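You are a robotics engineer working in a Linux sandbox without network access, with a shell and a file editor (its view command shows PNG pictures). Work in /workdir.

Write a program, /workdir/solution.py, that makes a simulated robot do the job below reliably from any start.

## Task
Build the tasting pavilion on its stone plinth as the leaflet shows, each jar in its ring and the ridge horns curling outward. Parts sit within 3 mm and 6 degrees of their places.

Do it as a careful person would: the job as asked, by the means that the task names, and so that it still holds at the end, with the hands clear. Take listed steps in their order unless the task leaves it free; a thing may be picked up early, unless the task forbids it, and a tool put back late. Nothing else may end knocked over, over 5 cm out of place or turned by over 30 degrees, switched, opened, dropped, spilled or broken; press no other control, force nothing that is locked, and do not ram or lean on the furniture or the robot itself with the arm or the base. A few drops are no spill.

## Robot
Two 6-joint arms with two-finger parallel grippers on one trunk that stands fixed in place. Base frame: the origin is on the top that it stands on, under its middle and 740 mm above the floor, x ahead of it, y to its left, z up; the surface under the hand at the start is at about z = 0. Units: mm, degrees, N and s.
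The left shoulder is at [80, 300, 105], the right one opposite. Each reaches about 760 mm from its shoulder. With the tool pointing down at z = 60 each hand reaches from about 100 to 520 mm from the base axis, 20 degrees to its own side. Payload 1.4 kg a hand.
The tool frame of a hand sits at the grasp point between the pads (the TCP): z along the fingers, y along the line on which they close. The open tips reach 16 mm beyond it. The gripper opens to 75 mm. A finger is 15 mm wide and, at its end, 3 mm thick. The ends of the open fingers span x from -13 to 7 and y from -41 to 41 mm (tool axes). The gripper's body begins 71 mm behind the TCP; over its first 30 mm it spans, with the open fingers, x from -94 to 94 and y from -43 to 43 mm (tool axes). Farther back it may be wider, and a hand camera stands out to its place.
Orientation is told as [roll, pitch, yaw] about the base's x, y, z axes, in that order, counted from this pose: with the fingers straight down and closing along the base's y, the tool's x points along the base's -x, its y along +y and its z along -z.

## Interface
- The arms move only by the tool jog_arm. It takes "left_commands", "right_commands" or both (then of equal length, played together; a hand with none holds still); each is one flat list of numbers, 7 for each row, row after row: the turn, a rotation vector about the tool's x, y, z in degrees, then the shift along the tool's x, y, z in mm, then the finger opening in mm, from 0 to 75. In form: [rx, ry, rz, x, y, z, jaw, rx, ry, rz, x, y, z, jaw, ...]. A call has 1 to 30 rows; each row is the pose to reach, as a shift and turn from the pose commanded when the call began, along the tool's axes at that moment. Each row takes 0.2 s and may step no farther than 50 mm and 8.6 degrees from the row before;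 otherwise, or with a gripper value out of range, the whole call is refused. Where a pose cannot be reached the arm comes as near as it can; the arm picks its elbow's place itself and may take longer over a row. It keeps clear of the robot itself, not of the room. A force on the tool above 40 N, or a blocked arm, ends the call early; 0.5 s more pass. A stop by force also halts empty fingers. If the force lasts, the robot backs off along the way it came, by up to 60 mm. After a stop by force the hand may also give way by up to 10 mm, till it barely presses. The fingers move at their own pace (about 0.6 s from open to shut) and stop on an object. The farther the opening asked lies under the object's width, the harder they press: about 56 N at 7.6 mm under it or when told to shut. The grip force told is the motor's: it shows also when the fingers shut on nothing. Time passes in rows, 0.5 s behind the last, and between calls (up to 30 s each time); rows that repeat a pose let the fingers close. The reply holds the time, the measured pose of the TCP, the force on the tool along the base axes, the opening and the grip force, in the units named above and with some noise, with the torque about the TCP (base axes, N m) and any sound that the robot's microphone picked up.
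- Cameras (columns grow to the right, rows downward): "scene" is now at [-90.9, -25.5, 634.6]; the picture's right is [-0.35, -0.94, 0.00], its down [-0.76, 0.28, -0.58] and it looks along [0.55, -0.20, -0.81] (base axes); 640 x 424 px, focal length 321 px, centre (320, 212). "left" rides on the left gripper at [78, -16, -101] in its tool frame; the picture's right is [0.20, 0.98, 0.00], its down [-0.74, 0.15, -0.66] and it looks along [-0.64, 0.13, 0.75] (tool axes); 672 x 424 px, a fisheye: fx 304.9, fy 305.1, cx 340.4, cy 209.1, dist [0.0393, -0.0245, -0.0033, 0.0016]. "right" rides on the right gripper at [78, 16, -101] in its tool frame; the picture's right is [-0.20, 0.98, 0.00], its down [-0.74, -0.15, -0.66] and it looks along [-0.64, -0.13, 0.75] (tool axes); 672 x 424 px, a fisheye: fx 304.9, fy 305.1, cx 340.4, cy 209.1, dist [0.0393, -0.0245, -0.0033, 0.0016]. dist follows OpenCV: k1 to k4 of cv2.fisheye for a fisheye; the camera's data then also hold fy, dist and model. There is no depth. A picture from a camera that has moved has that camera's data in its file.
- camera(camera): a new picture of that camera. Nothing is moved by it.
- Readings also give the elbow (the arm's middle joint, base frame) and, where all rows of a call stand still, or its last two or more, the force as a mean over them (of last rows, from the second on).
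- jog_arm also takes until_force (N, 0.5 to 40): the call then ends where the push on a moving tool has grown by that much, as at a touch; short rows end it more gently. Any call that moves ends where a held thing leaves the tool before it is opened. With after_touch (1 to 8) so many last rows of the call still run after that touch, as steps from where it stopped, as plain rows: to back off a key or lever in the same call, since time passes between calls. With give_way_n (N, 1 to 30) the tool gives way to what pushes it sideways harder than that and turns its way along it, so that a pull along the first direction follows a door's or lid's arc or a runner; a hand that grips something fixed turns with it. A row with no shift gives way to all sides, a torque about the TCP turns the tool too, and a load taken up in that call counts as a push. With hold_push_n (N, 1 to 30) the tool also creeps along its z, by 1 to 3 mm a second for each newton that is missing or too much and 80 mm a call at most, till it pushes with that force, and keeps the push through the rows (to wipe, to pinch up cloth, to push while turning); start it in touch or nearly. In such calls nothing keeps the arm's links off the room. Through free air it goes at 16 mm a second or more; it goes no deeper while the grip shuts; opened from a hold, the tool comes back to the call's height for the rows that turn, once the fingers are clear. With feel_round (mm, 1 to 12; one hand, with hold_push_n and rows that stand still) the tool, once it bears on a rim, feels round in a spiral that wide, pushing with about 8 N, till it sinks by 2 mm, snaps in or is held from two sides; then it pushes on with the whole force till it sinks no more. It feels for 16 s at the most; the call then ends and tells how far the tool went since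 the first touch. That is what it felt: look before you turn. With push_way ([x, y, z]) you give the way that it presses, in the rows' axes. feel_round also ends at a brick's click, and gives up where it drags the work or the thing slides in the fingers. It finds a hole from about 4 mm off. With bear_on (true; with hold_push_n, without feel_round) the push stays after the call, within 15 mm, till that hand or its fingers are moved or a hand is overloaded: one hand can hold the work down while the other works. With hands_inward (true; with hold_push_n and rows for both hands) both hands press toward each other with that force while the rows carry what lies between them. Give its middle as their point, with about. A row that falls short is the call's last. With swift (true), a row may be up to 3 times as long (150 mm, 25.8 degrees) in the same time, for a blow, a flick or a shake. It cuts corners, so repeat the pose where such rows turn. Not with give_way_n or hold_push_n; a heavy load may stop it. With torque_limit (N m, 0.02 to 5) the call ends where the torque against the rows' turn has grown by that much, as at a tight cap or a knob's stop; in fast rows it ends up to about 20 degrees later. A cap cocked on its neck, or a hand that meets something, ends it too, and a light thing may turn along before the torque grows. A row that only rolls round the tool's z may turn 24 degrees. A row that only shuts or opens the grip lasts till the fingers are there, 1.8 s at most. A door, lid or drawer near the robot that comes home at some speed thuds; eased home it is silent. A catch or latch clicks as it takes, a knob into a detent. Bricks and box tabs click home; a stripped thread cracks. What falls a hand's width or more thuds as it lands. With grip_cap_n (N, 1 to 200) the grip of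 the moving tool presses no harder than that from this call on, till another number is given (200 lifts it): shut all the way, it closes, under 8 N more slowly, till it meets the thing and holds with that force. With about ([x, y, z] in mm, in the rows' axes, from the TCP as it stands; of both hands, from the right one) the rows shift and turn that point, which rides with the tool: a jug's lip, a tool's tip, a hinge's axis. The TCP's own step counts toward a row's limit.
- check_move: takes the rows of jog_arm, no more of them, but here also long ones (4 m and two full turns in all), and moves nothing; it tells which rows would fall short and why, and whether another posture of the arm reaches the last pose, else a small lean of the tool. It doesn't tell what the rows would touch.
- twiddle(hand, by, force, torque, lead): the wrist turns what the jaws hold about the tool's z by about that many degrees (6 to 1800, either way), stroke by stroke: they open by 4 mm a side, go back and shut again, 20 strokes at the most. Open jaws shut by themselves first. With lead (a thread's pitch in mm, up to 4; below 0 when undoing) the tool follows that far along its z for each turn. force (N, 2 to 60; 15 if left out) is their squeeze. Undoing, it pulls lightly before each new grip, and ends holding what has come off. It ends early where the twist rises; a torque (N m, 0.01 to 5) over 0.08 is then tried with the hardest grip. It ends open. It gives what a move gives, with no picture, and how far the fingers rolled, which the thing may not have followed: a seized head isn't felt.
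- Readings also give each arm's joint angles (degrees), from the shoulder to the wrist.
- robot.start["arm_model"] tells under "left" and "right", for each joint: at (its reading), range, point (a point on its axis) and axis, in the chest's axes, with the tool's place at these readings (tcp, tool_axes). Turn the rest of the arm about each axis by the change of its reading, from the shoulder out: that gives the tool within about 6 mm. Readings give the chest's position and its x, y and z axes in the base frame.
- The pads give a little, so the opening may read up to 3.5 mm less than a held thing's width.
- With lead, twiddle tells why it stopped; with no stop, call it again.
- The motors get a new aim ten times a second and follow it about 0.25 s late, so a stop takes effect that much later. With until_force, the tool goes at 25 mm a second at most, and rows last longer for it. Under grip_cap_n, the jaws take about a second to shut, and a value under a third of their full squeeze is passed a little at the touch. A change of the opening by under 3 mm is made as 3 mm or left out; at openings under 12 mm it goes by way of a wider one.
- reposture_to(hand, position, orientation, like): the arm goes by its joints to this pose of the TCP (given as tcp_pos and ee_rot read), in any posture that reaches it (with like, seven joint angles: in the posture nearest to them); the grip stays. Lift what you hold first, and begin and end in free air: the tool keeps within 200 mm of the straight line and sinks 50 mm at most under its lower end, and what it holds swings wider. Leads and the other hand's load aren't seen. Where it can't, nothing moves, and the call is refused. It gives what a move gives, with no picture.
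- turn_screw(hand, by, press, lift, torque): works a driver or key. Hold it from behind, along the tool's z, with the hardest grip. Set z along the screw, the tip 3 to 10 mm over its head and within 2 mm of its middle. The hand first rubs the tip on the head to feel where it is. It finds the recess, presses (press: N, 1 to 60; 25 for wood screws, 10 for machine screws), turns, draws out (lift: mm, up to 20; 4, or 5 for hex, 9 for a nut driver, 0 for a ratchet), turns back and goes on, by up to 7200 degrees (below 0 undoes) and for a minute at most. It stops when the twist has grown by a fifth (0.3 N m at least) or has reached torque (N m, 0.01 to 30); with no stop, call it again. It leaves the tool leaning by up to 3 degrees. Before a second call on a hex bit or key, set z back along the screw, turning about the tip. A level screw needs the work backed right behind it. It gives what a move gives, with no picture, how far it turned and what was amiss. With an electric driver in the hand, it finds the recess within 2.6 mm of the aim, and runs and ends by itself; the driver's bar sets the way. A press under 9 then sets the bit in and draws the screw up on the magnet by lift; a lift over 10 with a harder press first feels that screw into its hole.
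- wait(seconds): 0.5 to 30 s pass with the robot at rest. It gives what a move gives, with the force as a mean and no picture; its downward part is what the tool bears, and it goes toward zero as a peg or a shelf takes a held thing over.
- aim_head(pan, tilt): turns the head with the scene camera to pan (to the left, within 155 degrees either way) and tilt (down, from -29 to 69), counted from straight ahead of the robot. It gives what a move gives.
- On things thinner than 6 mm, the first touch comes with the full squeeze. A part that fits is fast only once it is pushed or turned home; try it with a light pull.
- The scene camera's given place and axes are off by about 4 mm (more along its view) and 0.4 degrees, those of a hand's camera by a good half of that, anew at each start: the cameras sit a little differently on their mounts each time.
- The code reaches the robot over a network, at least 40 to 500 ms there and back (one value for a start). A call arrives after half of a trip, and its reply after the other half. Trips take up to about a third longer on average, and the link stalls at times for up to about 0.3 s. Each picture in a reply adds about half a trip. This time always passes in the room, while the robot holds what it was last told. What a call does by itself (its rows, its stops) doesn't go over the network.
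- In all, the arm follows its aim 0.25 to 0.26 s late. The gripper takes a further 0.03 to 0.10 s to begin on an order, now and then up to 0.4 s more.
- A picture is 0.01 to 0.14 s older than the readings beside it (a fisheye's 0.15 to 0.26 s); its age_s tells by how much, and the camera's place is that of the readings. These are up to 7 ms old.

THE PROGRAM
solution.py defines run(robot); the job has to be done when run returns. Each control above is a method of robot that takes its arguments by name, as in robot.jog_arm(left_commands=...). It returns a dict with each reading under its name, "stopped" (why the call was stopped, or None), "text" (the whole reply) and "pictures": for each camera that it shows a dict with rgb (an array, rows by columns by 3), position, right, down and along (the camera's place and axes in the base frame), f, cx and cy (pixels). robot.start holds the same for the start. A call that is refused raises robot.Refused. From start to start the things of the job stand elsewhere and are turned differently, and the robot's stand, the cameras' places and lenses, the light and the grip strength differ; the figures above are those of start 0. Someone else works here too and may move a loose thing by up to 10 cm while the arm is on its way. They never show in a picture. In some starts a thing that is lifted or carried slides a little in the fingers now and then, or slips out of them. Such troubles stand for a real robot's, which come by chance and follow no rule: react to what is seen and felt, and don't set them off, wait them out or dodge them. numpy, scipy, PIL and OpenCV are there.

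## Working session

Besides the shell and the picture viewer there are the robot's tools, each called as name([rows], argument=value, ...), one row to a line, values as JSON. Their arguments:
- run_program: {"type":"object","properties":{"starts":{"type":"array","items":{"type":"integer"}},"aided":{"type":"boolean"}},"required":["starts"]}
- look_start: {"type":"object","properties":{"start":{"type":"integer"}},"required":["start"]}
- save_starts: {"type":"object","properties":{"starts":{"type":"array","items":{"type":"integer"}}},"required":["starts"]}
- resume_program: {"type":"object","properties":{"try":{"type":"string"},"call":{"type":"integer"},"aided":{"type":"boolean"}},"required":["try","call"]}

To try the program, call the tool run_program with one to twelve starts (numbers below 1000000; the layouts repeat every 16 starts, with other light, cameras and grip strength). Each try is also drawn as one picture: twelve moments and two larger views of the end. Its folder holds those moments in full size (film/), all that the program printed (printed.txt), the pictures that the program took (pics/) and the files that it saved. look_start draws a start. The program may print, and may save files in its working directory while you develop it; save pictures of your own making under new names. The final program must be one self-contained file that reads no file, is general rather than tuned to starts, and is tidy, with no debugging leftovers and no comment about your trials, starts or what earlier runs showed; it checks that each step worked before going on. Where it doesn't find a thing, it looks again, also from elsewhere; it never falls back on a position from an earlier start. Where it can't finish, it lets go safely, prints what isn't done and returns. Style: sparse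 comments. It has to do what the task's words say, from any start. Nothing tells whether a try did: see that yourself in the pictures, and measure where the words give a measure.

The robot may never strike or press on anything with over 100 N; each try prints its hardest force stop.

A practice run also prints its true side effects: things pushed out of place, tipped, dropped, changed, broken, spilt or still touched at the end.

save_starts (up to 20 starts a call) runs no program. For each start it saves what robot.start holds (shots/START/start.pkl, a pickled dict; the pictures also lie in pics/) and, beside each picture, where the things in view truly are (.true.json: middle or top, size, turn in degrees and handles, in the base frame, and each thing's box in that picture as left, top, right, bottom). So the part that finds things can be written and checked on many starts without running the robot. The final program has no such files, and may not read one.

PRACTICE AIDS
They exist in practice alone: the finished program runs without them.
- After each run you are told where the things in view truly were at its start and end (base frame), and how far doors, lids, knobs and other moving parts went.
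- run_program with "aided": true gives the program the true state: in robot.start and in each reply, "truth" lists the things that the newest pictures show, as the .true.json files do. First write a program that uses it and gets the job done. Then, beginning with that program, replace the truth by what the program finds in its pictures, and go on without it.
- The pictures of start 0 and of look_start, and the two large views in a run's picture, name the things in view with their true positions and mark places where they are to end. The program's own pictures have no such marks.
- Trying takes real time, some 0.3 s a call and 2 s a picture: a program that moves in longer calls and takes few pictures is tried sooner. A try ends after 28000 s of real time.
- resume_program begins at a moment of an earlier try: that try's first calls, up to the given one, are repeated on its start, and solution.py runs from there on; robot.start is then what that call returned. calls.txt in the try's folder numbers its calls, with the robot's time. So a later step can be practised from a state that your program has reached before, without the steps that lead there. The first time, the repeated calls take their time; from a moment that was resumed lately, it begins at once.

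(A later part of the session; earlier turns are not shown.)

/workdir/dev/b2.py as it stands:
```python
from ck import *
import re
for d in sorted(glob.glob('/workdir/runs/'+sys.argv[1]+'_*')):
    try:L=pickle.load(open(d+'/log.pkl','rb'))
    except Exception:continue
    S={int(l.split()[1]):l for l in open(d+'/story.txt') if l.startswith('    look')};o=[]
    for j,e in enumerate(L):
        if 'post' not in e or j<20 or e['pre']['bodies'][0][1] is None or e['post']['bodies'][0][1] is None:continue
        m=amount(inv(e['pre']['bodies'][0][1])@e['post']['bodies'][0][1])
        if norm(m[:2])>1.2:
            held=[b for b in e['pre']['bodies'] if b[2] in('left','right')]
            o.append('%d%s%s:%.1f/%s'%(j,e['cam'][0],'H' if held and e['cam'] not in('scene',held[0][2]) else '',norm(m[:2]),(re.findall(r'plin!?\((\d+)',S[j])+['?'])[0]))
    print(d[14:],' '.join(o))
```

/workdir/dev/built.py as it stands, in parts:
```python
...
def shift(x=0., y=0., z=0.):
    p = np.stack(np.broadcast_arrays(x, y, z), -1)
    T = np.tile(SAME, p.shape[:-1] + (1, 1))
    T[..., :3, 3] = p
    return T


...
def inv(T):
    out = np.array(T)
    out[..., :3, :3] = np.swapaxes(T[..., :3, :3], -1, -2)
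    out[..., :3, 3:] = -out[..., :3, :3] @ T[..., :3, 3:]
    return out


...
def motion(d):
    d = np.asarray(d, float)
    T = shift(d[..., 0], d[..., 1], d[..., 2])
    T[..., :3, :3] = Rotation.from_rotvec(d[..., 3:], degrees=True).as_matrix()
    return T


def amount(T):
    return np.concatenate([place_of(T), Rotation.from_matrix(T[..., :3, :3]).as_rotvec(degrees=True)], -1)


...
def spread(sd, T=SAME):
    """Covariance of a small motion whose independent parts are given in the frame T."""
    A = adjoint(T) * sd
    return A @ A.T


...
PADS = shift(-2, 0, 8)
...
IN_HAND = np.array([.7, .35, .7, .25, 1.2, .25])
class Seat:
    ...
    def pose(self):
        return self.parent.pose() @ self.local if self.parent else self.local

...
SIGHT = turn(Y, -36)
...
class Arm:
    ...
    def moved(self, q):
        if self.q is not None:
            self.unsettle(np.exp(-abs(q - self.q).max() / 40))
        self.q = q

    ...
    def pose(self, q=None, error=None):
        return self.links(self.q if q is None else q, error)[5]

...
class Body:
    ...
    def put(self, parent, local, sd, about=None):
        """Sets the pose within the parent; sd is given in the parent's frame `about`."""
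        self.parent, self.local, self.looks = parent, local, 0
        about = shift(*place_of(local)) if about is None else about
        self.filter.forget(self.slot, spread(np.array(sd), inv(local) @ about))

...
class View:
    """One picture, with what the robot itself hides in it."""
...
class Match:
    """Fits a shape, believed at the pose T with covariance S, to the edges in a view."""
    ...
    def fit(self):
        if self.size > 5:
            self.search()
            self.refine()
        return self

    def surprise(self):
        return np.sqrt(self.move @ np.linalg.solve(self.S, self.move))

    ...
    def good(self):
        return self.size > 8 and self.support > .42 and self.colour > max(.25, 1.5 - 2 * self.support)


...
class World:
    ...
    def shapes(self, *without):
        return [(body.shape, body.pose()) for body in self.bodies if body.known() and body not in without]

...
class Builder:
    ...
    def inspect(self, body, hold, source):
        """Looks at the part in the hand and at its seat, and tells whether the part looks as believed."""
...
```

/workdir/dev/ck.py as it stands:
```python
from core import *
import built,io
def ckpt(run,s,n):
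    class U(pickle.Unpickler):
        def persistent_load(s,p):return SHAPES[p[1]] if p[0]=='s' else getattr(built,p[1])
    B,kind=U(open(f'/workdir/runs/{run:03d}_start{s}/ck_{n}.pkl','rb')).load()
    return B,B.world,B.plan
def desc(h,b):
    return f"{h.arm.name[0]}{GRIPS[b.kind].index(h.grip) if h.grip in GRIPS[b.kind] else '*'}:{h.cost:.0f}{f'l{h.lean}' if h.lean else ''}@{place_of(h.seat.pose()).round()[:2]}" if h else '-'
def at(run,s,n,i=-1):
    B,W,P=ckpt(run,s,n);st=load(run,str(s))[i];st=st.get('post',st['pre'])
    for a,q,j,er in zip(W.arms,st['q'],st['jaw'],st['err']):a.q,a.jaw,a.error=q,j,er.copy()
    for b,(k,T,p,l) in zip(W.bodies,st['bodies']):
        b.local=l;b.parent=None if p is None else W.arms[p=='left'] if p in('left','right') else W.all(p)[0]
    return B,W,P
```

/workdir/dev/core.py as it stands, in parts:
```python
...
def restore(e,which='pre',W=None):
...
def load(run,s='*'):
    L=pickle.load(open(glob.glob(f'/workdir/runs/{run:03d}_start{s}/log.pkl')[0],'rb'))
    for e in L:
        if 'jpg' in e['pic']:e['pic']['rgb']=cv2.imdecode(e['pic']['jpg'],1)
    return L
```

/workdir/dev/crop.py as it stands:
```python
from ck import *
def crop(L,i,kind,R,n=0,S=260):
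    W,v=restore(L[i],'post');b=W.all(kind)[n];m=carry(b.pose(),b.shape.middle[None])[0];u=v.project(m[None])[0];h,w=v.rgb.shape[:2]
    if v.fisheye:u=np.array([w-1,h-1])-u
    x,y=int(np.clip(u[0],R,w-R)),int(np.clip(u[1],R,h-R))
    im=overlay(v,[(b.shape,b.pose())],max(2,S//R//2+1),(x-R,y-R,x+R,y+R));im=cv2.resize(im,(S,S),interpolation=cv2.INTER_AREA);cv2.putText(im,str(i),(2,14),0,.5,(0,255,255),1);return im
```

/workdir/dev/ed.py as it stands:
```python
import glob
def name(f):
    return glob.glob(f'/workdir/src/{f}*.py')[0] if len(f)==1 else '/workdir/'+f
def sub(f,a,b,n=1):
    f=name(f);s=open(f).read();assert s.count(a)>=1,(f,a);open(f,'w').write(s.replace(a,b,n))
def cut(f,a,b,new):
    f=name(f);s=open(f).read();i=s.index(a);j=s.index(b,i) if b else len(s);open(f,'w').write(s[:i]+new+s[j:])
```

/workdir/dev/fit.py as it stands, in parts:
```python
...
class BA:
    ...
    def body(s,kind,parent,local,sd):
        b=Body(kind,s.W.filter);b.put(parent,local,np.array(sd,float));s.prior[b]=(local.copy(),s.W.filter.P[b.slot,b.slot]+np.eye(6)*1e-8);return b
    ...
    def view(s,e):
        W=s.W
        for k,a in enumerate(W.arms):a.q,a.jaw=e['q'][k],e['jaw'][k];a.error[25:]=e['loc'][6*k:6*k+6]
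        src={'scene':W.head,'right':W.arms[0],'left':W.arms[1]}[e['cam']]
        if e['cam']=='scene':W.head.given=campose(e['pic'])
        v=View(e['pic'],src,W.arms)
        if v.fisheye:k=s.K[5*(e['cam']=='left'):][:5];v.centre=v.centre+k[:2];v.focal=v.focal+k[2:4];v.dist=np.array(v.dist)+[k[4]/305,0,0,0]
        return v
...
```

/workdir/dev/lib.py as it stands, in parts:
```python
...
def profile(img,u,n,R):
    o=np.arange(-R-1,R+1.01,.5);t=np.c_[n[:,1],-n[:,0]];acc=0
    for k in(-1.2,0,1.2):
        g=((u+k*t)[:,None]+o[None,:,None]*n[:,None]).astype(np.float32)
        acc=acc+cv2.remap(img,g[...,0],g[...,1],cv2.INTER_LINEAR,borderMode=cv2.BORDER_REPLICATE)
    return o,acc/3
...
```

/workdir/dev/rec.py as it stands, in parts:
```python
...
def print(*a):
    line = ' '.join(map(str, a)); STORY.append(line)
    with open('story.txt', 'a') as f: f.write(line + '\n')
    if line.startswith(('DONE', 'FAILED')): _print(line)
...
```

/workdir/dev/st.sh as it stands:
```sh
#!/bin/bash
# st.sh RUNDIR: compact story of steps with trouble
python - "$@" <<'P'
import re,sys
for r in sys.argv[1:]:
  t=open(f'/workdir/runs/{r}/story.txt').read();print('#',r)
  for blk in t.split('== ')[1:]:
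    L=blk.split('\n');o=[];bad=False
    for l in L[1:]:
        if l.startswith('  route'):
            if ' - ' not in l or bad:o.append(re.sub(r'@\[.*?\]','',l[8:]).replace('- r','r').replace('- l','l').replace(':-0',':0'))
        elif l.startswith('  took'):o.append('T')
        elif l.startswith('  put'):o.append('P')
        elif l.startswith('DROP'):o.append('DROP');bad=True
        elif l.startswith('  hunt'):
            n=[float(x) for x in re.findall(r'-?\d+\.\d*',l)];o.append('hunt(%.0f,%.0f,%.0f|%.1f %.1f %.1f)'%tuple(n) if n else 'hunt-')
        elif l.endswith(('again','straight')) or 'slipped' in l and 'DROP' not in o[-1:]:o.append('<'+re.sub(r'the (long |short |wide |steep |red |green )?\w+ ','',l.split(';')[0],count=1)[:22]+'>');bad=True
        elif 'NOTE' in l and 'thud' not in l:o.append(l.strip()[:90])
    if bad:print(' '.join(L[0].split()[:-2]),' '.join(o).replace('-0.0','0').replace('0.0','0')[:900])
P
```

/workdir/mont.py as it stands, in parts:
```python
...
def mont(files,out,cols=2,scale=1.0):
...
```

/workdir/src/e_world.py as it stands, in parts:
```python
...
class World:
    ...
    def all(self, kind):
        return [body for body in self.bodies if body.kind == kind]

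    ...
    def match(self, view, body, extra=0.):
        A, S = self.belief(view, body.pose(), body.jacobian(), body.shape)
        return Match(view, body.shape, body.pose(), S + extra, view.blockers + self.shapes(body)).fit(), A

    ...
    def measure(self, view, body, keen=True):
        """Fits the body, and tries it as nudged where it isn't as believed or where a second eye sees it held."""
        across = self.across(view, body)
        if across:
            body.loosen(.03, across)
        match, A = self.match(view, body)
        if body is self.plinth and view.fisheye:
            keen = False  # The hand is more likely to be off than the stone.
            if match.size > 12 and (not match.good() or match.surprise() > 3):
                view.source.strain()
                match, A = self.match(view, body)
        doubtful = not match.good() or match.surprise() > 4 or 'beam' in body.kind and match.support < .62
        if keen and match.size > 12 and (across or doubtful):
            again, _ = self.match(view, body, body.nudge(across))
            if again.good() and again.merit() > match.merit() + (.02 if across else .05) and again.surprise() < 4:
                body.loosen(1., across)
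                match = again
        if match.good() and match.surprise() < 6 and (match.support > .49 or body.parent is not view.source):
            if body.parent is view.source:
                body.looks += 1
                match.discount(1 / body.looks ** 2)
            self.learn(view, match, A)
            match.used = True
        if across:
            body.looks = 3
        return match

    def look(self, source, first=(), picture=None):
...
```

run_program(starts=[103,106,107,108,109,110])

```text
start 103: the program ran to its end; ended at 1597 s after 707 calls; force stops 0; side effects: none; picture: runs/031_start103/film.png
truly, at the start (base frame, mm): teak post middle [307.0, 142.0, 79.0], turned -89.0 degrees; teak post middle [308.0, 82.0, 79.0], turned -89.0 degrees; teak post middle [309.0, 22.0, 79.0], turned -89.0 degrees; teak post middle [310.0, -38.0, 79.0], turned -89.0 degrees; jam tasting jar middle [550.0, -585.0, 32.0], turned 60.0 degrees; choco tasting jar middle [393.0, -639.0, 32.0], turned 21.0 degrees; long beam middle [364.0, -5.0, 6.0], turned -86.0 degrees; long beam middle [423.0, -21.0, 6.0], turned -89.0 degrees; short beam middle [473.0, -45.0, 6.0], turned -101.0 degrees; short beam middle [524.0, 9.0, 6.0], turned 89.0 degrees; wide roof middle [234.0, -629.0, 31.0], turned 0.0 degrees; steep roof middle [546.0, -342.0, 37.0], turned 36.0 degrees; ridge horn middle [260.0, 0.0, 27.0], turned -89.0 degrees; ridge horn middle [261.0, -55.0, 27.0], turned -89.0 degrees; tasting sign middle [254.0, 110.0, 35.0], turned -89.0 degrees; stone plinth middle [307.0, -300.0, 21.0], turned -90.0 degrees
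truly, at the end (base frame, mm): teak post middle [272.0, -230.0, 89.0], turned 180.0 degrees; teak post middle [272.0, -370.0, 89.0], turned -180.0 degrees; teak post middle [368.0, -230.0, 89.0], turned 180.0 degrees; teak post middle [368.0, -370.0, 89.0], turned -90.0 degrees; jam tasting jar middle [319.0, -272.0, 52.0], turned 75.0 degrees; choco tasting jar middle [320.0, -326.0, 52.0], turned 80.0 degrees; long beam middle [368.0, -300.0, 141.0], turned 90.0 degrees; long beam middle [272.0, -299.0, 141.0], turned 90.0 degrees; short beam middle [321.0, -229.0, 153.0], turned 0.0 degrees; wide roof middle [320.0, -300.0, 168.0], turned 90.0 degrees; steep roof middle [320.0, -299.0, 224.0], turned 90.0 degrees; ridge horn middle [320.0, -329.0, 266.0], turned -92.0 degrees; ridge horn middle [320.0, -270.0, 266.0], turned 91.0 degrees; tasting sign middle [225.0, -301.0, 45.0], turned -90.0 degrees
DONE 707 1596.6 2125 ['The pavilion is built.']

start 106: the program ran to its end; ended at 1713 s after 759 calls; force stops 0; side effects: none; picture: runs/031_start106/film.png
truly, at the start (base frame, mm): teak post middle [290.0, 265.0, 79.0], turned -92.0 degrees; teak post middle [287.0, 205.0, 79.0], turned -92.0 degrees; teak post middle [285.0, 145.0, 79.0], turned -92.0 degrees; teak post middle [283.0, 85.0, 79.0], turned -92.0 degrees; jam tasting jar middle [469.0, -354.0, 32.0], turned 39.0 degrees; choco tasting jar middle [602.0, -529.0, 32.0], turned -80.0 degrees; long beam middle [350.0, 228.0, 6.0], turned -92.0 degrees; long beam middle [408.0, 194.0, 6.0], turned 94.0 degrees; short beam middle [454.0, 159.0, 6.0], turned -92.0 degrees; short beam middle [516.0, 66.0, 6.0], turned 105.0 degrees; wide roof middle [268.0, -465.0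, 31.0], turned -3.0 degrees; steep roof middle [521.0, -248.0, 37.0], turned -109.0 degrees; ridge horn middle [235.0, 126.0, 27.0], turned -92.0 degrees; ridge horn middle [233.0, 71.0, 27.0], turned -92.0 degrees; tasting sign middle [236.0, 236.0, 35.0], turned -92.0 degrees; stone plinth middle [307.0, -150.0, 21.0], turned -90.0 degrees
truly, at the end (base frame, mm): teak post middle [272.0, -80.0, 89.0], turned 180.0 degrees; teak post middle [272.0, -220.0, 89.0], turned -180.0 degrees; jam tasting jar middle [319.0, -123.0, 52.0], turned 85.0 degrees; choco tasting jar middle [321.0, -177.0, 52.0], turned -23.0 degrees; wide roof middle [320.0, -149.0, 168.0], turned 90.0 degrees; steep roof middle [320.0, -149.0, 224.0], turned 90.0 degrees; ridge horn middle [320.0, -178.0, 266.0], turned -90.0 degrees; ridge horn middle [320.0, -119.0, 266.0], turned 87.0 degrees; tasting sign middle [226.0, -151.0, 45.0], turned -90.0 degrees
DONE 759 1712.4 2216 ['The pavilion is built.']

start 107: the program ran to its end; ended at 1619 s after 782 calls; force stops 0; side effects: none; picture: runs/031_start107/film.png
truly, at the start (base frame, mm): teak post middle [255.0, 172.0, 79.0], turned -91.0 degrees; teak post middle [253.0, 112.0, 79.0], turned -91.0 degrees; teak post middle [252.0, 52.0, 79.0], turned -91.0 degrees; teak post middle [250.0, -8.0, 79.0], turned -91.0 degrees; jam tasting jar middle [318.0, -431.0, 32.0], turned -128.0 degrees; choco tasting jar middle [468.0, -570.0, 32.0], turned 58.0 degrees; long beam middle [304.0, 39.0, 6.0], turned -91.0 degrees; long beam middle [103.0, -100.0, 6.0], turned 106.0 degrees; short beam middle [350.0, 154.0, 6.0], turned -87.0 degrees; short beam middle [498.0, -264.0, 6.0], turned -158.0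 degrees; wide roof middle [144.0, -545.0, 31.0], turned -12.0 degrees; steep roof middle [445.0, -381.0, 37.0], turned -118.0 degrees; ridge horn middle [201.0, 33.0, 27.0], turned -91.0 degrees; ridge horn middle [200.0, -22.0, 27.0], turned -91.0 degrees; tasting sign middle [201.0, 143.0, 35.0], turned -91.0 degrees; leaflet middle [485.0, 132.0, 133.0], turned -92.0 degrees
truly, at the end (base frame, mm): teak post middle [222.0, -320.0, 89.0], turned -180.0 degrees; teak post middle [222.0, -180.0, 89.0], turned -179.0 degrees; teak post middle [318.0, -180.0, 89.0], turned -180.0 degrees; jam tasting jar middle [270.0, -223.0, 52.0], turned -103.0 degrees; wide roof middle [270.0, -250.0, 168.0], turned 90.0 degrees; steep roof middle [270.0, -250.0, 224.0], turned -90.0 degrees; ridge horn middle [270.0, -279.0, 266.0], turned -90.0 degrees; ridge horn middle [270.0, -220.0, 266.0], turned 90.0 degrees; tasting sign middle [175.0, -250.0, 45.0], turned -90.0 degrees
DONE 782 1619.2 2152 ['The pavilion is built.']

start 108: the program ran to its end; ended at 1598 s after 746 calls; force stops 0; side effects: none; picture: runs/031_start108/film.png
truly, at the start (base frame, mm): teak post middle [257.0, 164.0, 79.0], turned -103.0 degrees; teak post middle [244.0, 106.0, 79.0], turned -103.0 degrees; teak post middle [231.0, 47.0, 79.0], turned -103.0 degrees; teak post middle [217.0, -12.0, 79.0], turned -103.0 degrees; jam tasting jar middle [400.0, -442.0, 32.0], turned 27.0 degrees; choco tasting jar middle [493.0, -413.0, 32.0], turned -129.0 degrees; long beam middle [421.0, 53.0, 6.0], turned -93.0 degrees; long beam middle [323.0, 283.0, 6.0], turned 157.0 degrees; short beam middle [542.0, 63.0, 6.0], turned -90.0 degrees; short beam middle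 [493.0, 130.0, 6.0], turned -90.0 degrees; wide roof middle [188.0, -603.0, 31.0], turned -65.0 degrees; steep roof middle [535.0, -305.0, 37.0], turned 56.0 degrees; ridge horn middle [177.0, 38.0, 27.0], turned -103.0 degrees; ridge horn middle [165.0, -16.0, 27.0], turned -103.0 degrees; tasting sign middle [199.0, 146.0, 35.0], turned -103.0 degrees; stone plinth middle [307.0, -200.0, 21.0], turned -90.0 degrees
truly, at the end (base frame, mm): teak post middle [272.0, -130.0, 89.0], turned -180.0 degrees; teak post middle [272.0, -270.0, 89.0], turned -180.0 degrees; jam tasting jar middle [320.0, -172.0, 52.0], turned 75.0 degrees; choco tasting jar middle [320.0, -226.0, 52.0], turned -97.0 degrees; wide roof middle [320.0, -199.0, 168.0], turned 89.0 degrees; steep roof middle [320.0, -199.0, 224.0], turned 90.0 degrees; ridge horn middle [320.0, -228.0, 266.0], turned -92.0 degrees; ridge horn middle [320.0, -169.0, 266.0], turned 90.0 degrees; tasting sign middle [225.0, -200.0, 45.0], turned -90.0 degrees
DONE 746 1597.9 2169 ['The pavilion is built.']

start 109: the program ran to its end; ended at 1498 s after 736 calls; force stops 0; side effects: none; picture: runs/031_start109/film.png
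truly, at the start (base frame, mm): teak post middle [285.0, 125.0, 79.0], turned -91.0 degrees; teak post middle [285.0, 65.0, 79.0], turned -91.0 degrees; teak post middle [284.0, 5.0, 79.0], turned -91.0 degrees; teak post middle [283.0, -55.0, 79.0], turned -91.0 degrees; jam tasting jar middle [482.0, -523.0, 32.0], turned 82.0 degrees; choco tasting jar middle [620.0, -355.0, 32.0], turned 72.0 degrees; long beam middle [347.0, -3.0, 6.0], turned -92.0 degrees; long beam middle [145.0, 43.0, 6.0], turned -115.0 degrees; short beam middle [434.0, 48.0, 6.0], turned 128.0 degrees; short beam middle [488.0, -113.0, 6.0], turned -102.0 degrees; wide roof middle [208.0, -578.0, 31.0], turned 1.0 degrees; steep roof middle [572.0, -669.0, 37.0], turned -100.0 degrees; ridge horn middle [234.0, -15.0, 27.0], turned -91.0 degrees; ridge horn middle [233.0, -70.0, 27.0], turned -91.0 degrees; tasting sign middle [232.0, 96.0, 35.0], turned -91.0 degrees; stone plinth middle [307.0, -300.0, 21.0], turned -90.0 degrees
truly, at the end (base frame, mm): teak post middle [272.0, -230.0, 89.0], turned -180.0 degrees; teak post middle [272.0, -370.0, 89.0], turned 180.0 degrees; teak post middle [368.0, -230.0, 89.0], turned 180.0 degrees; teak post middle [368.0, -370.0, 89.0], turned -180.0 degrees; jam tasting jar middle [319.0, -272.0, 52.0], turned 125.0 degrees; choco tasting jar middle [321.0, -327.0, 52.0], turned 91.0 degrees; long beam middle [272.0, -300.0, 141.0], turned 90.0 degrees; long beam middle [368.0, -300.0, 141.0], turned 90.0 degrees; short beam middle [321.0, -230.0, 153.0], turned 0.0 degrees; short beam middle [320.0, -370.0, 153.0], turned -180.0 degrees; wide roof middle [320.0, -300.0, 168.0], turned 90.0 degrees; steep roof middle [320.0, -300.0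, 224.0], turned -89.0 degrees; ridge horn middle [320.0, -270.0, 266.0], turned 91.0 degrees; ridge horn middle [321.0, -330.0, 266.0], turned -89.0 degrees; tasting sign middle [225.0, -300.0, 45.0], turned -90.0 degrees
DONE 736 1498.3 2054 ['The pavilion is built.']

start 110: the program ran to its end; ended at 1600 s after 778 calls; force stops 0; side effects: none; picture: runs/031_start110/film.png
truly, at the start (base frame, mm): teak post middle [265.0, 213.0, 79.0], turned -94.0 degrees; teak post middle [260.0, 154.0, 79.0], turned -94.0 degrees; teak post middle [256.0, 94.0, 79.0], turned -94.0 degrees; teak post middle [252.0, 34.0, 79.0], turned -94.0 degrees; jam tasting jar middle [459.0, -308.0, 32.0], turned 77.0 degrees; choco tasting jar middle [480.0, -466.0, 32.0], turned -17.0 degrees; long beam middle [99.0, 117.0, 6.0], turned 85.0 degrees; long beam middle [394.0, 139.0, 6.0], turned -95.0 degrees; short beam middle [462.0, 153.0, 6.0], turned 75.0 degrees; short beam middle [383.0, -13.0, 6.0], turned -2.0 degrees; wide roof middle [212.0, -531.0, 31.0], turned -146.0 degrees; steep roof middle [566.0, -212.0, 37.0], turned 136.0 degrees; ridge horn middle [205.0, 77.0, 27.0], turned -94.0 degrees; ridge horn middle [201.0, 22.0, 27.0], turned -94.0 degrees; tasting sign middle [210.0, 187.0, 35.0], turned -94.0 degrees; stone plinth middle [257.0, -200.0, 21.0], turned -90.0 degrees
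truly, at the end (base frame, mm): teak post middle [222.0, -130.0, 89.0], turned 180.0 degrees; teak post middle [222.0, -270.0, 89.0], turned -180.0 degrees; teak post middle [318.0, -130.0, 89.0], turned 180.0 degrees; teak post middle [318.0, -270.0, 89.0], turned 180.0 degrees; jam tasting jar middle [270.0, -172.0, 52.0], turned 93.0 degrees; choco tasting jar middle [270.0, -226.0, 52.0], turned 71.0 degrees; long beam middle [222.0, -200.0, 141.0], turned 90.0 degrees; short beam middle [270.0, -129.0, 153.0], turned 0.0 degrees; wide roof middle [270.0, -200.0, 168.0], turned -90.0 degrees; steep roof middle [270.0, -199.0, 224.0], turned 91.0 degrees; ridge horn middle [271.0, -229.0, 266.0], turned -87.0 degrees; ridge horn middle [269.0, -170.0, 266.0], turned 91.0 degrees; tasting sign middle [175.0, -201.0, 45.0], turned -90.0 degrees
DONE 778 1599.8 2181 ['The pavilion is built.']
```

```bash
cd /workdir/dev && ./st.sh 031_start103 031_start106 031_start107 031_start108 031_start109 031_start110; sed -i "s#glob.glob('/workdir/runs/02\[2-7\]_\*')+glob.glob('/workdir/runs/030_\*')#glob.glob('/workdir/runs/'+sys.argv[1]+'_*')#" b2.py; python b2.py 031; grep -h trued ../runs/031_*/story.txt
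```

```text
# 031_start103
horn n529 r0:1 r0:1 r17:5 r17:4 T P r16:3 r16:5 NOTE 577 jog_arm stopped in row 7 (right hand): the held thing left the tool; the commande <stopped in row 7 (righ> <has slipped from the f> r18:6 r18:3 T r*:0 P <a horn is askew> P
# 031_start106
long beam n276 r31:4 r31:4 T <did not go in> r*:4 P
# 031_start107
green jar n83 r2:0 r2:0 T NOTE 98 jog_arm stopped in row 5 (right hand): the held thing left the tool; the commanded <stopped in row 5 (righ> <has slipped from the f> hunt(444,-514,24|-1.0 0 0) r5:4 r5:3 T r*:1 P
# 031_start108
# 031_start109
horn n550 r1:0 r1:0 r16:3 r16:5 T <did not go in> r*:2 r16:3 r16:5 P r16:4 r16:6 T r*:1 P <a horn is askew> P
# 031_start110
sign n607 l23:1 l23:4l23 T <does not lie in the fi> l*:5l23 <does not lie in the fi> l*:7l23 <does not lie in the fi> l*:7 P l13:2 l13:4l23 T l*:3l23 <does not lie in the fi> l*:5l23 <does not lie in the fi> l*:7l23 <does not lie in the fi> l*:6 <does not lie in the fi> l*:8 <does not lie in the fi> l*:10 <did not go home> l*:12 <does not lie in the fi> l*:14 P l24:3 l24:4l23 T l*:3l23 P
031_start103 
031_start106 
031_start107 
031_start108 
031_start109 
031_start110 
  trued [ 0.48 -0.12 -0.07  0.43 -0.06 -2.71] [-0.48  0.32 -0.02  0.64 -0.14  1.66]
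  trued [-1.36  2.06  1.22  1.98  1.45 -2.89] [ 0.24 -0.3   1.25  1.23  0.6   1.99]
  trued [ 0.51  0.16 -0.06  0.31 -0.3  -0.04] [-0.32  0.15  0.03  0.23  0.25 -3.31]
  trued [ 0.42  0.26 -0.1   0.39 -0.19 -0.18] [-0.24  0.22 -0.05  0.3   0.2  -3.3 ]
  trued [ 0.14  0.09  0.01  0.12 -0.26  0.22] [ 0.58 -0.07 -0.01  0.38 -0.94  2.11]
  trued [ 0.1   0.24  0.1   0.35 -0.23  0.3 ] [ 0.4  -0.03  0.03  0.43 -0.87  0.99]
  trued [ 0.9   0.25 -0.15  0.1  -0.77 -0.44] [-0.08  0.    0.05  0.73  0.52 -0.45]
  trued [ 0.85  0.31 -0.09  0.43 -0.74 -0.48] [-0.04 -0.13  0.02  0.71  0.37 -0.53]
  trued [ 0.52 -0.23 -0.01  0.35 -0.04  0.48] [-0.58  0.23  0.18  1.02  0.67 -0.71]
  trued [ 0.47 -0.28  0.01  0.4  -0.04  0.14] [-0.41  0.13  0.09  0.8   0.38 -0.06]
  trued [ 0.22  0.24  0.05  0.56 -0.56  3.24] [0.04 0.4  0.01 0.4  0.06 0.3 ]
  trued [ 0.27  0.23 -0.01  0.55 -0.39  2.64] [0.11 0.16 0.05 0.25 0.04 0.57]
```

```bash
cd /workdir/dev && awk '/== sign/,0' ../runs/031_start110/story.txt | grep -v "off h" | sed -E 's/(wide|shor|stee|post|long|gree|red |horn)!\([^)]*\)//g; s/ +/ /g' | cut -c1-130 | head -64
```

```text
== sign n607 t1228 real1782
 look 214 n608 scene 
 route l23:1@[206. 191.] l23:4l23@[ 173. -198.]
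 look 215 n611 left rack(608,0.67,0.99,1.8) sign(111,0.69,0.86,1.3)
 look 216 n613 left rack(632,0.66,0.98,1.1) sign(138,0.65,0.97,0.8)
 look 217 n615 left rack(597,0.65,0.99,0.8) sign(153,0.67,0.97,0.7)
 look 218 n619 left sign(146,0.67,0.94,0.8)
 took sign 4.1 in hand [-0.75 0.03 -0. -0.03 0.29 -0.12]
 route - l*:3l23@[ 173. -198.]
 look 219 n622 left plin(216,0.67,1.00,1.7) sign(146,0.63,0.73,0.5) 
 look 220 n624 left plin(486,0.61,0.91,1.8) sign!(145,0.46,0.86,0.7) 
the sign does not lie in the fingers as it did; trying again
 route - l*:5l23@[ 173. -198.]
 look 221 n625 left plin(487,0.60,0.90,0.6) sign!(146,0.45,0.75,0.7) 
 look 222 n627 left plin(507,0.59,0.89,1.8) sign!(149,0.46,0.71,2.0) 
the sign does not lie in the fingers as it did; trying again
 route - l*:7l23@[ 173. -198.]
 look 223 n628 left plin(507,0.59,0.90,1.7) sign!(140,0.48,0.72,0.6) 
 look 224 n630 left plin(510,0.59,0.88,2.2) sign!(145,0.46,0.76,1.0) 
the sign does not lie in the fingers as it did; trying again
 route - l*:7@[206. 191.]
 look 225 n633 left rack(471,0.63,1.00,2.5) sign(138,0.67,0.85,0.5)
 look 226 n635 left rack(616,0.66,1.00,0.8) sign(138,0.66,0.94,0.3)
 look 227 n637 scene rack(299,0.77,0.95,0.7) sign(44,0.71,0.88,2.0)
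 look 228 n638 left rack(651,0.64,0.99,1.6) sign(142,0.65,0.94,0.2)
 look 229 n641 right rack(688,0.69,0.97,0.8) sign(164,0.74,0.77,0.5)
 look 230 n648 left rack(584,0.64,0.98,0.6) sign(125,0.59,0.94,0.4)
 release [ 0.92 -0.36] [0.2, 0.2, 3.9]
 look 231 n651 left rack(624,0.65,0.98,1.0) sign(152,0.65,0.92,1.6)
 put sign [ 0.5 0.15 -0.01 0.23 -0.72 0.28]
 look 232 n652 scene 
 route l13:2@[207. 191.] l13:4l23@[ 173. -198.]
 look 233 n653 left rack(628,0.65,0.96,0.7) sign(161,0.63,0.89,1.1)
 look 234 n655 left rack(565,0.63,0.98,1.6) sign(153,0.68,0.93,2.0)
 look 235 n657 left rack(518,0.65,0.98,1.5) sign(170,0.62,0.91,0.6)
 look 236 n661 left sign(90,0.54,0.47,1.3)
 took sign 4.2 in hand [-0.11 -0.16 -0.09 -0.07 1.02 0.08]
 route - l*:3l23@[ 173. -198.]
 look 237 n664 left plin(424,0.66,0.93,1.6) sign(89,0.58,0.50,0.7)
 look 238 n666 left plin(575,0.61,0.89,1.7) sign!(89,0.44,0.50,1.3) 
the sign does not lie in the fingers as it did; trying again
 route - l*:5l23@[ 173. -198.]
 look 239 n667 left plin(576,0.61,0.93,0.6) sign!(84,0.47,0.39,1.7) 
 look 240 n669 left plin(575,0.61,0.94,1.0) sign!(97,0.47,0.19,2.1) 
the sign does not lie in the fingers as it did; trying again
 route - l*:7l23@[ 173. -198.]
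 look 241 n670 left plin(575,0.61,0.93,0.8) sign!(96,0.45,0.41,1.5) 
 look 242 n672 left plin(572,0.61,0.90,0.9) sign!(84,0.46,0.38,1.2) 
the sign does not lie in the fingers as it did; trying again
 route - l*:6@[206. 191.]
 look 243 n675 left rack(610,0.64,1.00,1.2) sign(77,0.51,1.00,3.3)
 look 244 n677 left rack(470,0.65,0.97,1.8) sign!(77,0.49,1.00,2.8)
the sign does not lie in the fingers as it did; trying again
 route - l*:8@[206. 191.]
 look 245 n678 left rack(469,0.64,0.97,0.9) sign!(77,0.45,0.85,2.5)
 look 246 n680 left rack(406,0.65,1.00,0.5) sign!(82,0.47,0.78,2.1)
the sign does not lie in the fingers as it did; trying again
 route - l*:10@[205. 190.]
 look 247 n681 left rack(406,0.65,1.00,0.6) sign!(59,0.46,0.81,2.7)
 look 248 n683 left rack(404,0.65,1.00,2.7) sign(65,0.53,1.00,2.0)
 look 249 n685 scene rack(240,0.77,0.97,1.6) sign!(0,0.00,0.00,0.0)
 look 250 n686 left rack(410,0.63,0.97,3.7) sign(66,0.54,0.70,0.6)
 look 251 n689 right rack(503,0.67,0.95,0.2) sign(90,0.71,0.82,2.0)
 look 252 n702 left rack(391,0.63,1.00,2.4) sign!(70,0.60,0.17,2.3)
```

```bash
cd /workdir/dev && python -c "
from crop import *
L=load(31,'110');mont([crop(L,i,'sign',190,0,480) for i in (218,220,222,236,238,240)],'../v/a.png',3)"; sed -n '/def edge_offsets/,/^class Match/p' ../src/d_vision.py; sed -n 1,30p ../src/d_vision.py
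```

```text
    def edge_offsets(self, u, normal, sigma):
        """How far along its normal each point lies from the edges near it, and how sure that is."""
        steps = np.arange(-np.ceil(2.5 * sigma) - 2, np.ceil(2.5 * sigma) + 2.1, .5)
        line, side = u[:, None] + steps[:, None] * normal[:, None], normal[:, None, ::-1] * [1.2, -1.2]
        profile = sum(sample(self.rgb, line + k * side) for k in (-1, 0, 1)) / 3
        g = norm(profile[:, 2:] - profile[:, :-2], axis=2)
        before, middle, after = g[:, :-2], g[:, 1:-1], g[:, 2:]
        peak = (middle >= before) & (middle > after) & (middle > 3.5)
        offset = steps[2:-2] + peak * .25 * (before - after) / np.minimum(before + after - 2 * middle, -1e-6)
        weight = peak * middle ** 2 / (middle ** 2 + 144) * np.exp(-offset ** 2 / (2 * sigma ** 2))
        total = weight.sum(1)
        return (weight * offset).sum(1) / (total + 1e-9), total / (total + .25)

    def colour_map(self, name):
        if 'shade' not in self.cache:
            light = np.log(self.rgb + 6)
            self.cache['shade'] = light @ np.float32([[1, 0, 1 / 3], [-1, -1, 1 / 3], [0, 1, 1 / 3]])
            table = np.mgrid[50:560:12, -600:260:12, 0:1].reshape(3, -1).T.astype(float)
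            table = table[self.unhidden(table, self.blockers)]
            if len(table) > 150:
                shade = sample(self.cache['shade'], self.project(table))
                shade = shade[(shade[:, 2] > np.median(shade[:, 2]) - .3) & (shade[:, 0] > -.4)]
                self.source.tints.append(np.median(shade[shade[:, 0] < np.percentile(shade[:, 0], 50)], 0))
            self.tint = np.median(self.source.tints or [(-.08, .02, 5.1)], 0)
        if name not in self.cache:
            start, end, width, (dark, bright) = COLOURS[name]
            shade = self.cache['shade'] - np.float32(self.tint + [*start, 0])
            line = np.float32(end) - np.float32(start)
            off = shade[..., :2] - (shade[..., :2] @ line / (line @ line)).clip(0, 1)[..., None] * line
            glare = shade[..., 2] - shade[..., 2].clip(dark, bright)
            self.cache[name] = 1 / (1 + ((off * off).sum(2) / width ** 2 + (glare / .15) ** 2) ** 3)
            if name == 'gold':
                shine = (self.rgb[..., 0] > 240) & (self.rgb[..., 1] > 180) & (self.rgb[..., 0] > self.rgb[..., 2] - 3)
                self.cache[name][shine] = .9
        return self.cache[name]


class Match:
# ---------------------------------------------------------------- vision

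# Each material lies along a line in (log red/green, log blue/green), counted from the table's tint:
# the line's ends, its width and the range of log brightness.
COLOURS = {'table': ((-.03, .02), (.02, -.01), .05, (-.7, .5)),
           'stone': ((.05, 0), (.11, -.04), .06, (-1.6, -.3)),
           'sand': ((.11, -.12), (.17, -.24), .07, (-1.8, .5)),
           'paper': ((.08, -.06), (.12, -.12), .05, (-.6, .7)),
           'pine': ((.18, -.23), (.33, -.5), .065, (-1.5, .6)),
           'teak': ((.33, -.29), (.5, -.58), .075, (-2.2, .1)),
           'gold': ((.28, -.55), (.45, -1.2), .13, (-2, .3)),
           'tile': ((.56, -.24), (.76, -.35), .11, (-1.8, .2)),
           'red': ((.5, -.03), (1.1, -.1), .11, (-2.3, .3)),
           'green': ((-.25, -.14), (-.65, -.3), .11, (-2.2, .2)),
           'teal': ((-.65, -.1), (.11, -.12), .09, (-2, .6))}


def sample(image, u):
    u = np.asarray(u, np.float32)
    flat = u.reshape(-1, u.shape[-2], 2)
    out = cv2.remap(image, flat[..., 0], flat[..., 1], cv2.INTER_LINEAR, borderMode=cv2.BORDER_REPLICATE)
    return out.reshape(u.shape[:-1] + image.shape[2:])


class View:
    """One picture, with what the robot itself hides in it."""

    def __init__(self, picture, source, arms):
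        self.source, self.fisheye = source, 'dist' in picture
        self.rgb = cv2.GaussianBlur(picture['rgb'].astype(np.float32), (0, 0), .5)
```

View /workdir/v/a.png

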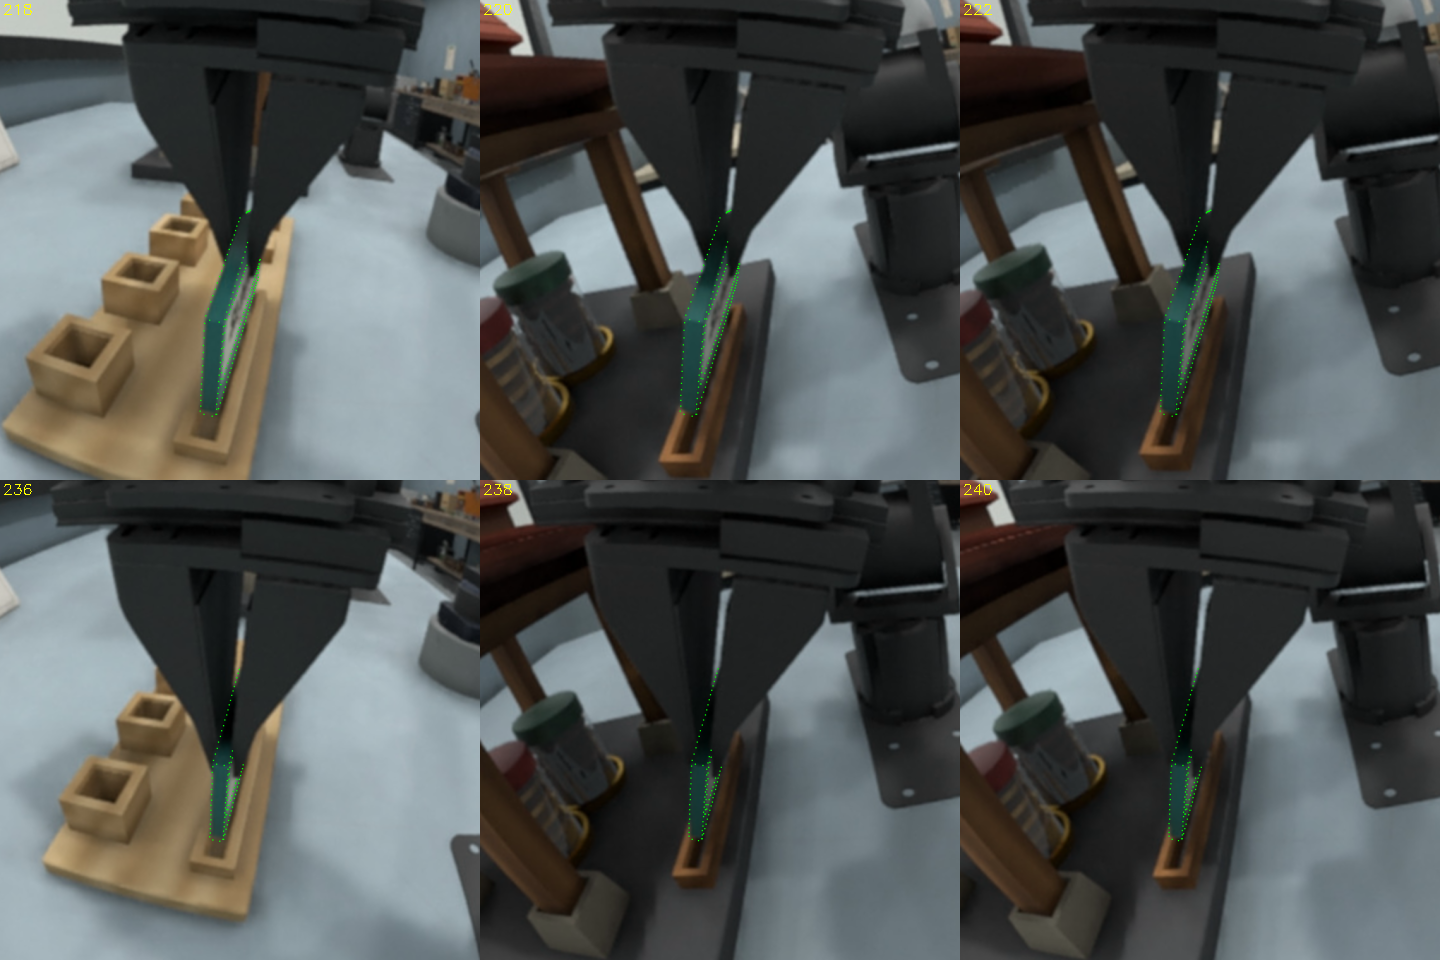

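```bash
cd /workdir/dev && cat > e1.py <<'P'
from ck import *
import inspect,textwrap,collections
src=textwrap.dedent(inspect.getsource(View.edge_offsets));old=View.edge_offsets
g=dict(vars(built));exec(src.replace('+ 144)','+ (4 + profile.mean((1, 2))[:, None] / 12).clip(7, 12) ** 2)'),g);new=g['edge_offsets']
R=collections.defaultdict(list);rng=np.random.default_rng(1)
for a in sys.argv[1:]:
    run,s=a.split(':');L=load(int(run),s)
    for j,e in enumerate(L):
        if 'post' not in e:continue
        held=[k for k,b in enumerate(e['post']['bodies']) if b[2]==e['cam']]
        if not held or (e['post']['bodies'][held[0]][0]!='sign' and j%3):continue
        W,v=restore(e,'post');b=W.bodies[held[0]];S=spread(np.array([.4,.3,.4,.3,.6,.3]),shift(*b.shape.middle));bl=v.blockers+W.shapes(b)
        F=v.source.pose()@SIGHT;off=F@motion([rng.choice([-5,5]),0,rng.normal(0,3),0,rng.normal(0,8),0])@inv(F)
        r=[]
        for f in old,new:
            View.edge_offsets=f
            r+=[Match(v,b.shape,T,S,bl).fit().support for T in (b.pose(),off@b.pose())]
        if r[0]>0:R[b.kind].append(r)
for k,r in R.items():
    r=np.array(r);print(k,len(r),'true',np.percentile(r[:,0],[0,10,50]),np.percentile(r[:,2],[0,10,50]),'false',np.percentile(r[:,1],[50,90]),np.percentile(r[:,3],[50,90]))
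P
time python e1.py 31:110 31:103 31:106 31:107 31:108 31:109 27:84 27:61
```

```text
red jar 8 true [0.57 0.58 0.63] [0.61 0.62 0.66] false [0.26 0.35] [0.31 0.36]
green jar 15 true [0.57 0.59 0.65] [0.59 0.63 0.69] false [0.22 0.35] [0.25 0.32]
post 56 true [0.5  0.57 0.63] [0.54 0.61 0.67] false [0.52 0.59] [0.55 0.62]
long beam 24 true [0.59 0.66 0.71] [0.62 0.67 0.73] false [0.49 0.67] [0.5  0.69]
short beam 33 true [0.65 0.67 0.72] [0.64 0.67 0.73] false [0.38 0.58] [0.39 0.59]
wide roof 11 true [0.73 0.73 0.75] [0.74 0.74 0.75] false [0.28 0.37] [0.29 0.33]
steep roof 17 true [0.62 0.64 0.67] [0.66 0.67 0.7 ] false [0.28 0.37] [0.29 0.4 ]
horn 43 true [0.49 0.55 0.66] [0.52 0.55 0.68] false [0.36 0.51] [0.36 0.52]
sign 72 true [0.28 0.46 0.6 ] [0.33 0.51 0.64] false [0.48 0.56] [0.51 0.58]
real	0m35.367s
user	1m6.497s
sys	0m0.821s
```

```bash
cd /workdir && for d in runs/01[5-9]_* runs/02[0-7]_* runs/030_*; do [ -f $d/story.txt ] && grep -B2 -A4 "sign does not lie" $d/story.txt | grep -o "look [0-9]*\|sign!\?([^)]*)\|does not" | tr '\n' ' ' | sed "s#^#\n$d #" | cut -c1-500; done
```

```text
runs/027_start91 look 248 sign(129,0.55,0.94,1.2) look 249 sign!(128,0.44,0.76,3.2) does not look 250 sign(139,0.64,0.72,0.8) look 251 sign(139,0.68,0.81,0.2) look 252 sign!(0,0.00,0.00,0.0) 
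```

```bash
cd /workdir/dev && python - <<'P'
from ed import *
sub('e',"""        doubtful = not match.good() or match.surprise() > 4 or 'beam' in body.kind and match.support < .62
""","""        least = .49 if body.parent is view.source else 0
        doubtful = not match.good() or match.surprise() > 4 or match.support < (.62 if 'beam' in body.kind else least)
""")
sub('e',"""        if match.good() and match.surprise() < 6 and (match.support > .49 or body.parent is not view.source):
""","""        if body.kind == 'sign' and match.surprise() < 2.5:
            least = 0  # Its edges are faint against the stone.
        if match.good() and match.surprise() < 6 and match.support > least:
""")
P
sed -n '/def across/,/def look/p' ../src/e_world.py; cat > b4.py <<'P'
from ck import *
import os
for run,s,a,z in (31,'110',219,221),(27,'91',248,252):
    d=f'/workdir/runs/{run:03d}_start{s}';L=load(run,s)
    cks=sorted(int(f[3:-4]) for f in os.listdir(d) if f.startswith('ck_'))
    for rep in range(3):
        B,W,P=at(run,s,max(c for c in cks if c<=L[a]['n']),a-1);b=W.all('sign')[0];b.put(b.parent,b.local,IN_HAND*.7,PADS);b.looks=1;l0=b.local
        for i in range(a,z):
            for arm,q,jw in zip(W.arms,L[i]['pre']['q'],L[i]['pre']['jaw']):arm.moved(q);arm.jaw=jw
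            m=W.look(W.arms[1],[b,W.plinth],L[i]['pic']).matches[b]
            print(i,m.used,'%.2f %.1f'%(m.support,m.surprise()),amount(inv(l0)@b.local).round(1)[1:4],end=' | ')
        print()
P
python b4.py
```

```text
    def across(self, view, body):
        """Whether one hand sees what the other holds."""
        return view.fisheye and body.parent is self.other(view.source)

    def measure(self, view, body, keen=True):
        """Fits the body, and tries it as nudged where it isn't as believed or where a second eye sees it held."""
        across = self.across(view, body)
        if across:
            body.loosen(.03, across)
        match, A = self.match(view, body)
        if body is self.plinth and view.fisheye:
            keen = False  # The hand is more likely to be off than the stone.
            if match.size > 12 and (not match.good() or match.surprise() > 3):
                view.source.strain()
                match, A = self.match(view, body)
        least = .49 if body.parent is view.source else 0
        doubtful = not match.good() or match.surprise() > 4 or match.support < (.62 if 'beam' in body.kind else least)
        if keen and match.size > 12 and (across or doubtful):
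            again, _ = self.match(view, body, body.nudge(across))
            if again.good() and again.merit() > match.merit() + (.02 if across else .05) and again.surprise() < 4:
                body.loosen(1., across)
                match = again
        if body.kind == 'sign' and match.surprise() < 2.5:
            least = 0  # Its edges are faint against the stone.
        if match.good() and match.surprise() < 6 and match.support > least:
            if body.parent is view.source:
                body.looks += 1
                match.discount(1 / body.looks ** 2)
            self.learn(view, match, A)
            match.used = True
        if across:
            body.looks = 3
        return match

    def look(self, source, first=(), picture=None):
219 True 0.62 0.4 [0.  0.1 0.1] | 220 True 0.48 0.2 [0.  0.1 0.1] | 
219 True 0.62 0.4 [0.  0.1 0.1] | 220 True 0.48 0.2 [0.  0.1 0.1] | 
219 True 0.62 0.4 [0.  0.1 0.1] | 220 True 0.47 0.2 [0.  0.1 0.1] | 
248 True 0.55 1.4 [ 0.2 -0.5 -0. ] | 249 True 0.63 1.3 [ 5.  -6.1  3. ] | 250 True 0.64 0.2 [ 5.  -6.1  3. ] | 251 True 0.67 0.2 [ 5.  -6.1  3. ] | 
248 True 0.55 1.2 [ 0.2 -0.4 -0.1] | 249 True 0.63 1.4 [ 5.  -6.   2.9] | 250 True 0.64 0.3 [ 5.1 -6.   3. ] | 251 True 0.67 0.2 [ 5. -6.  3.] | 
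248 True 0.55 1.3 [ 0.2 -0.5 -0. ] | 249 True 0.63 1.3 [ 5.  -6.   2.9] | 250 True 0.64 0.2 [ 5. -6.  3.] | 251 True 0.67 0.2 [ 5. -6.  3.] | 
```

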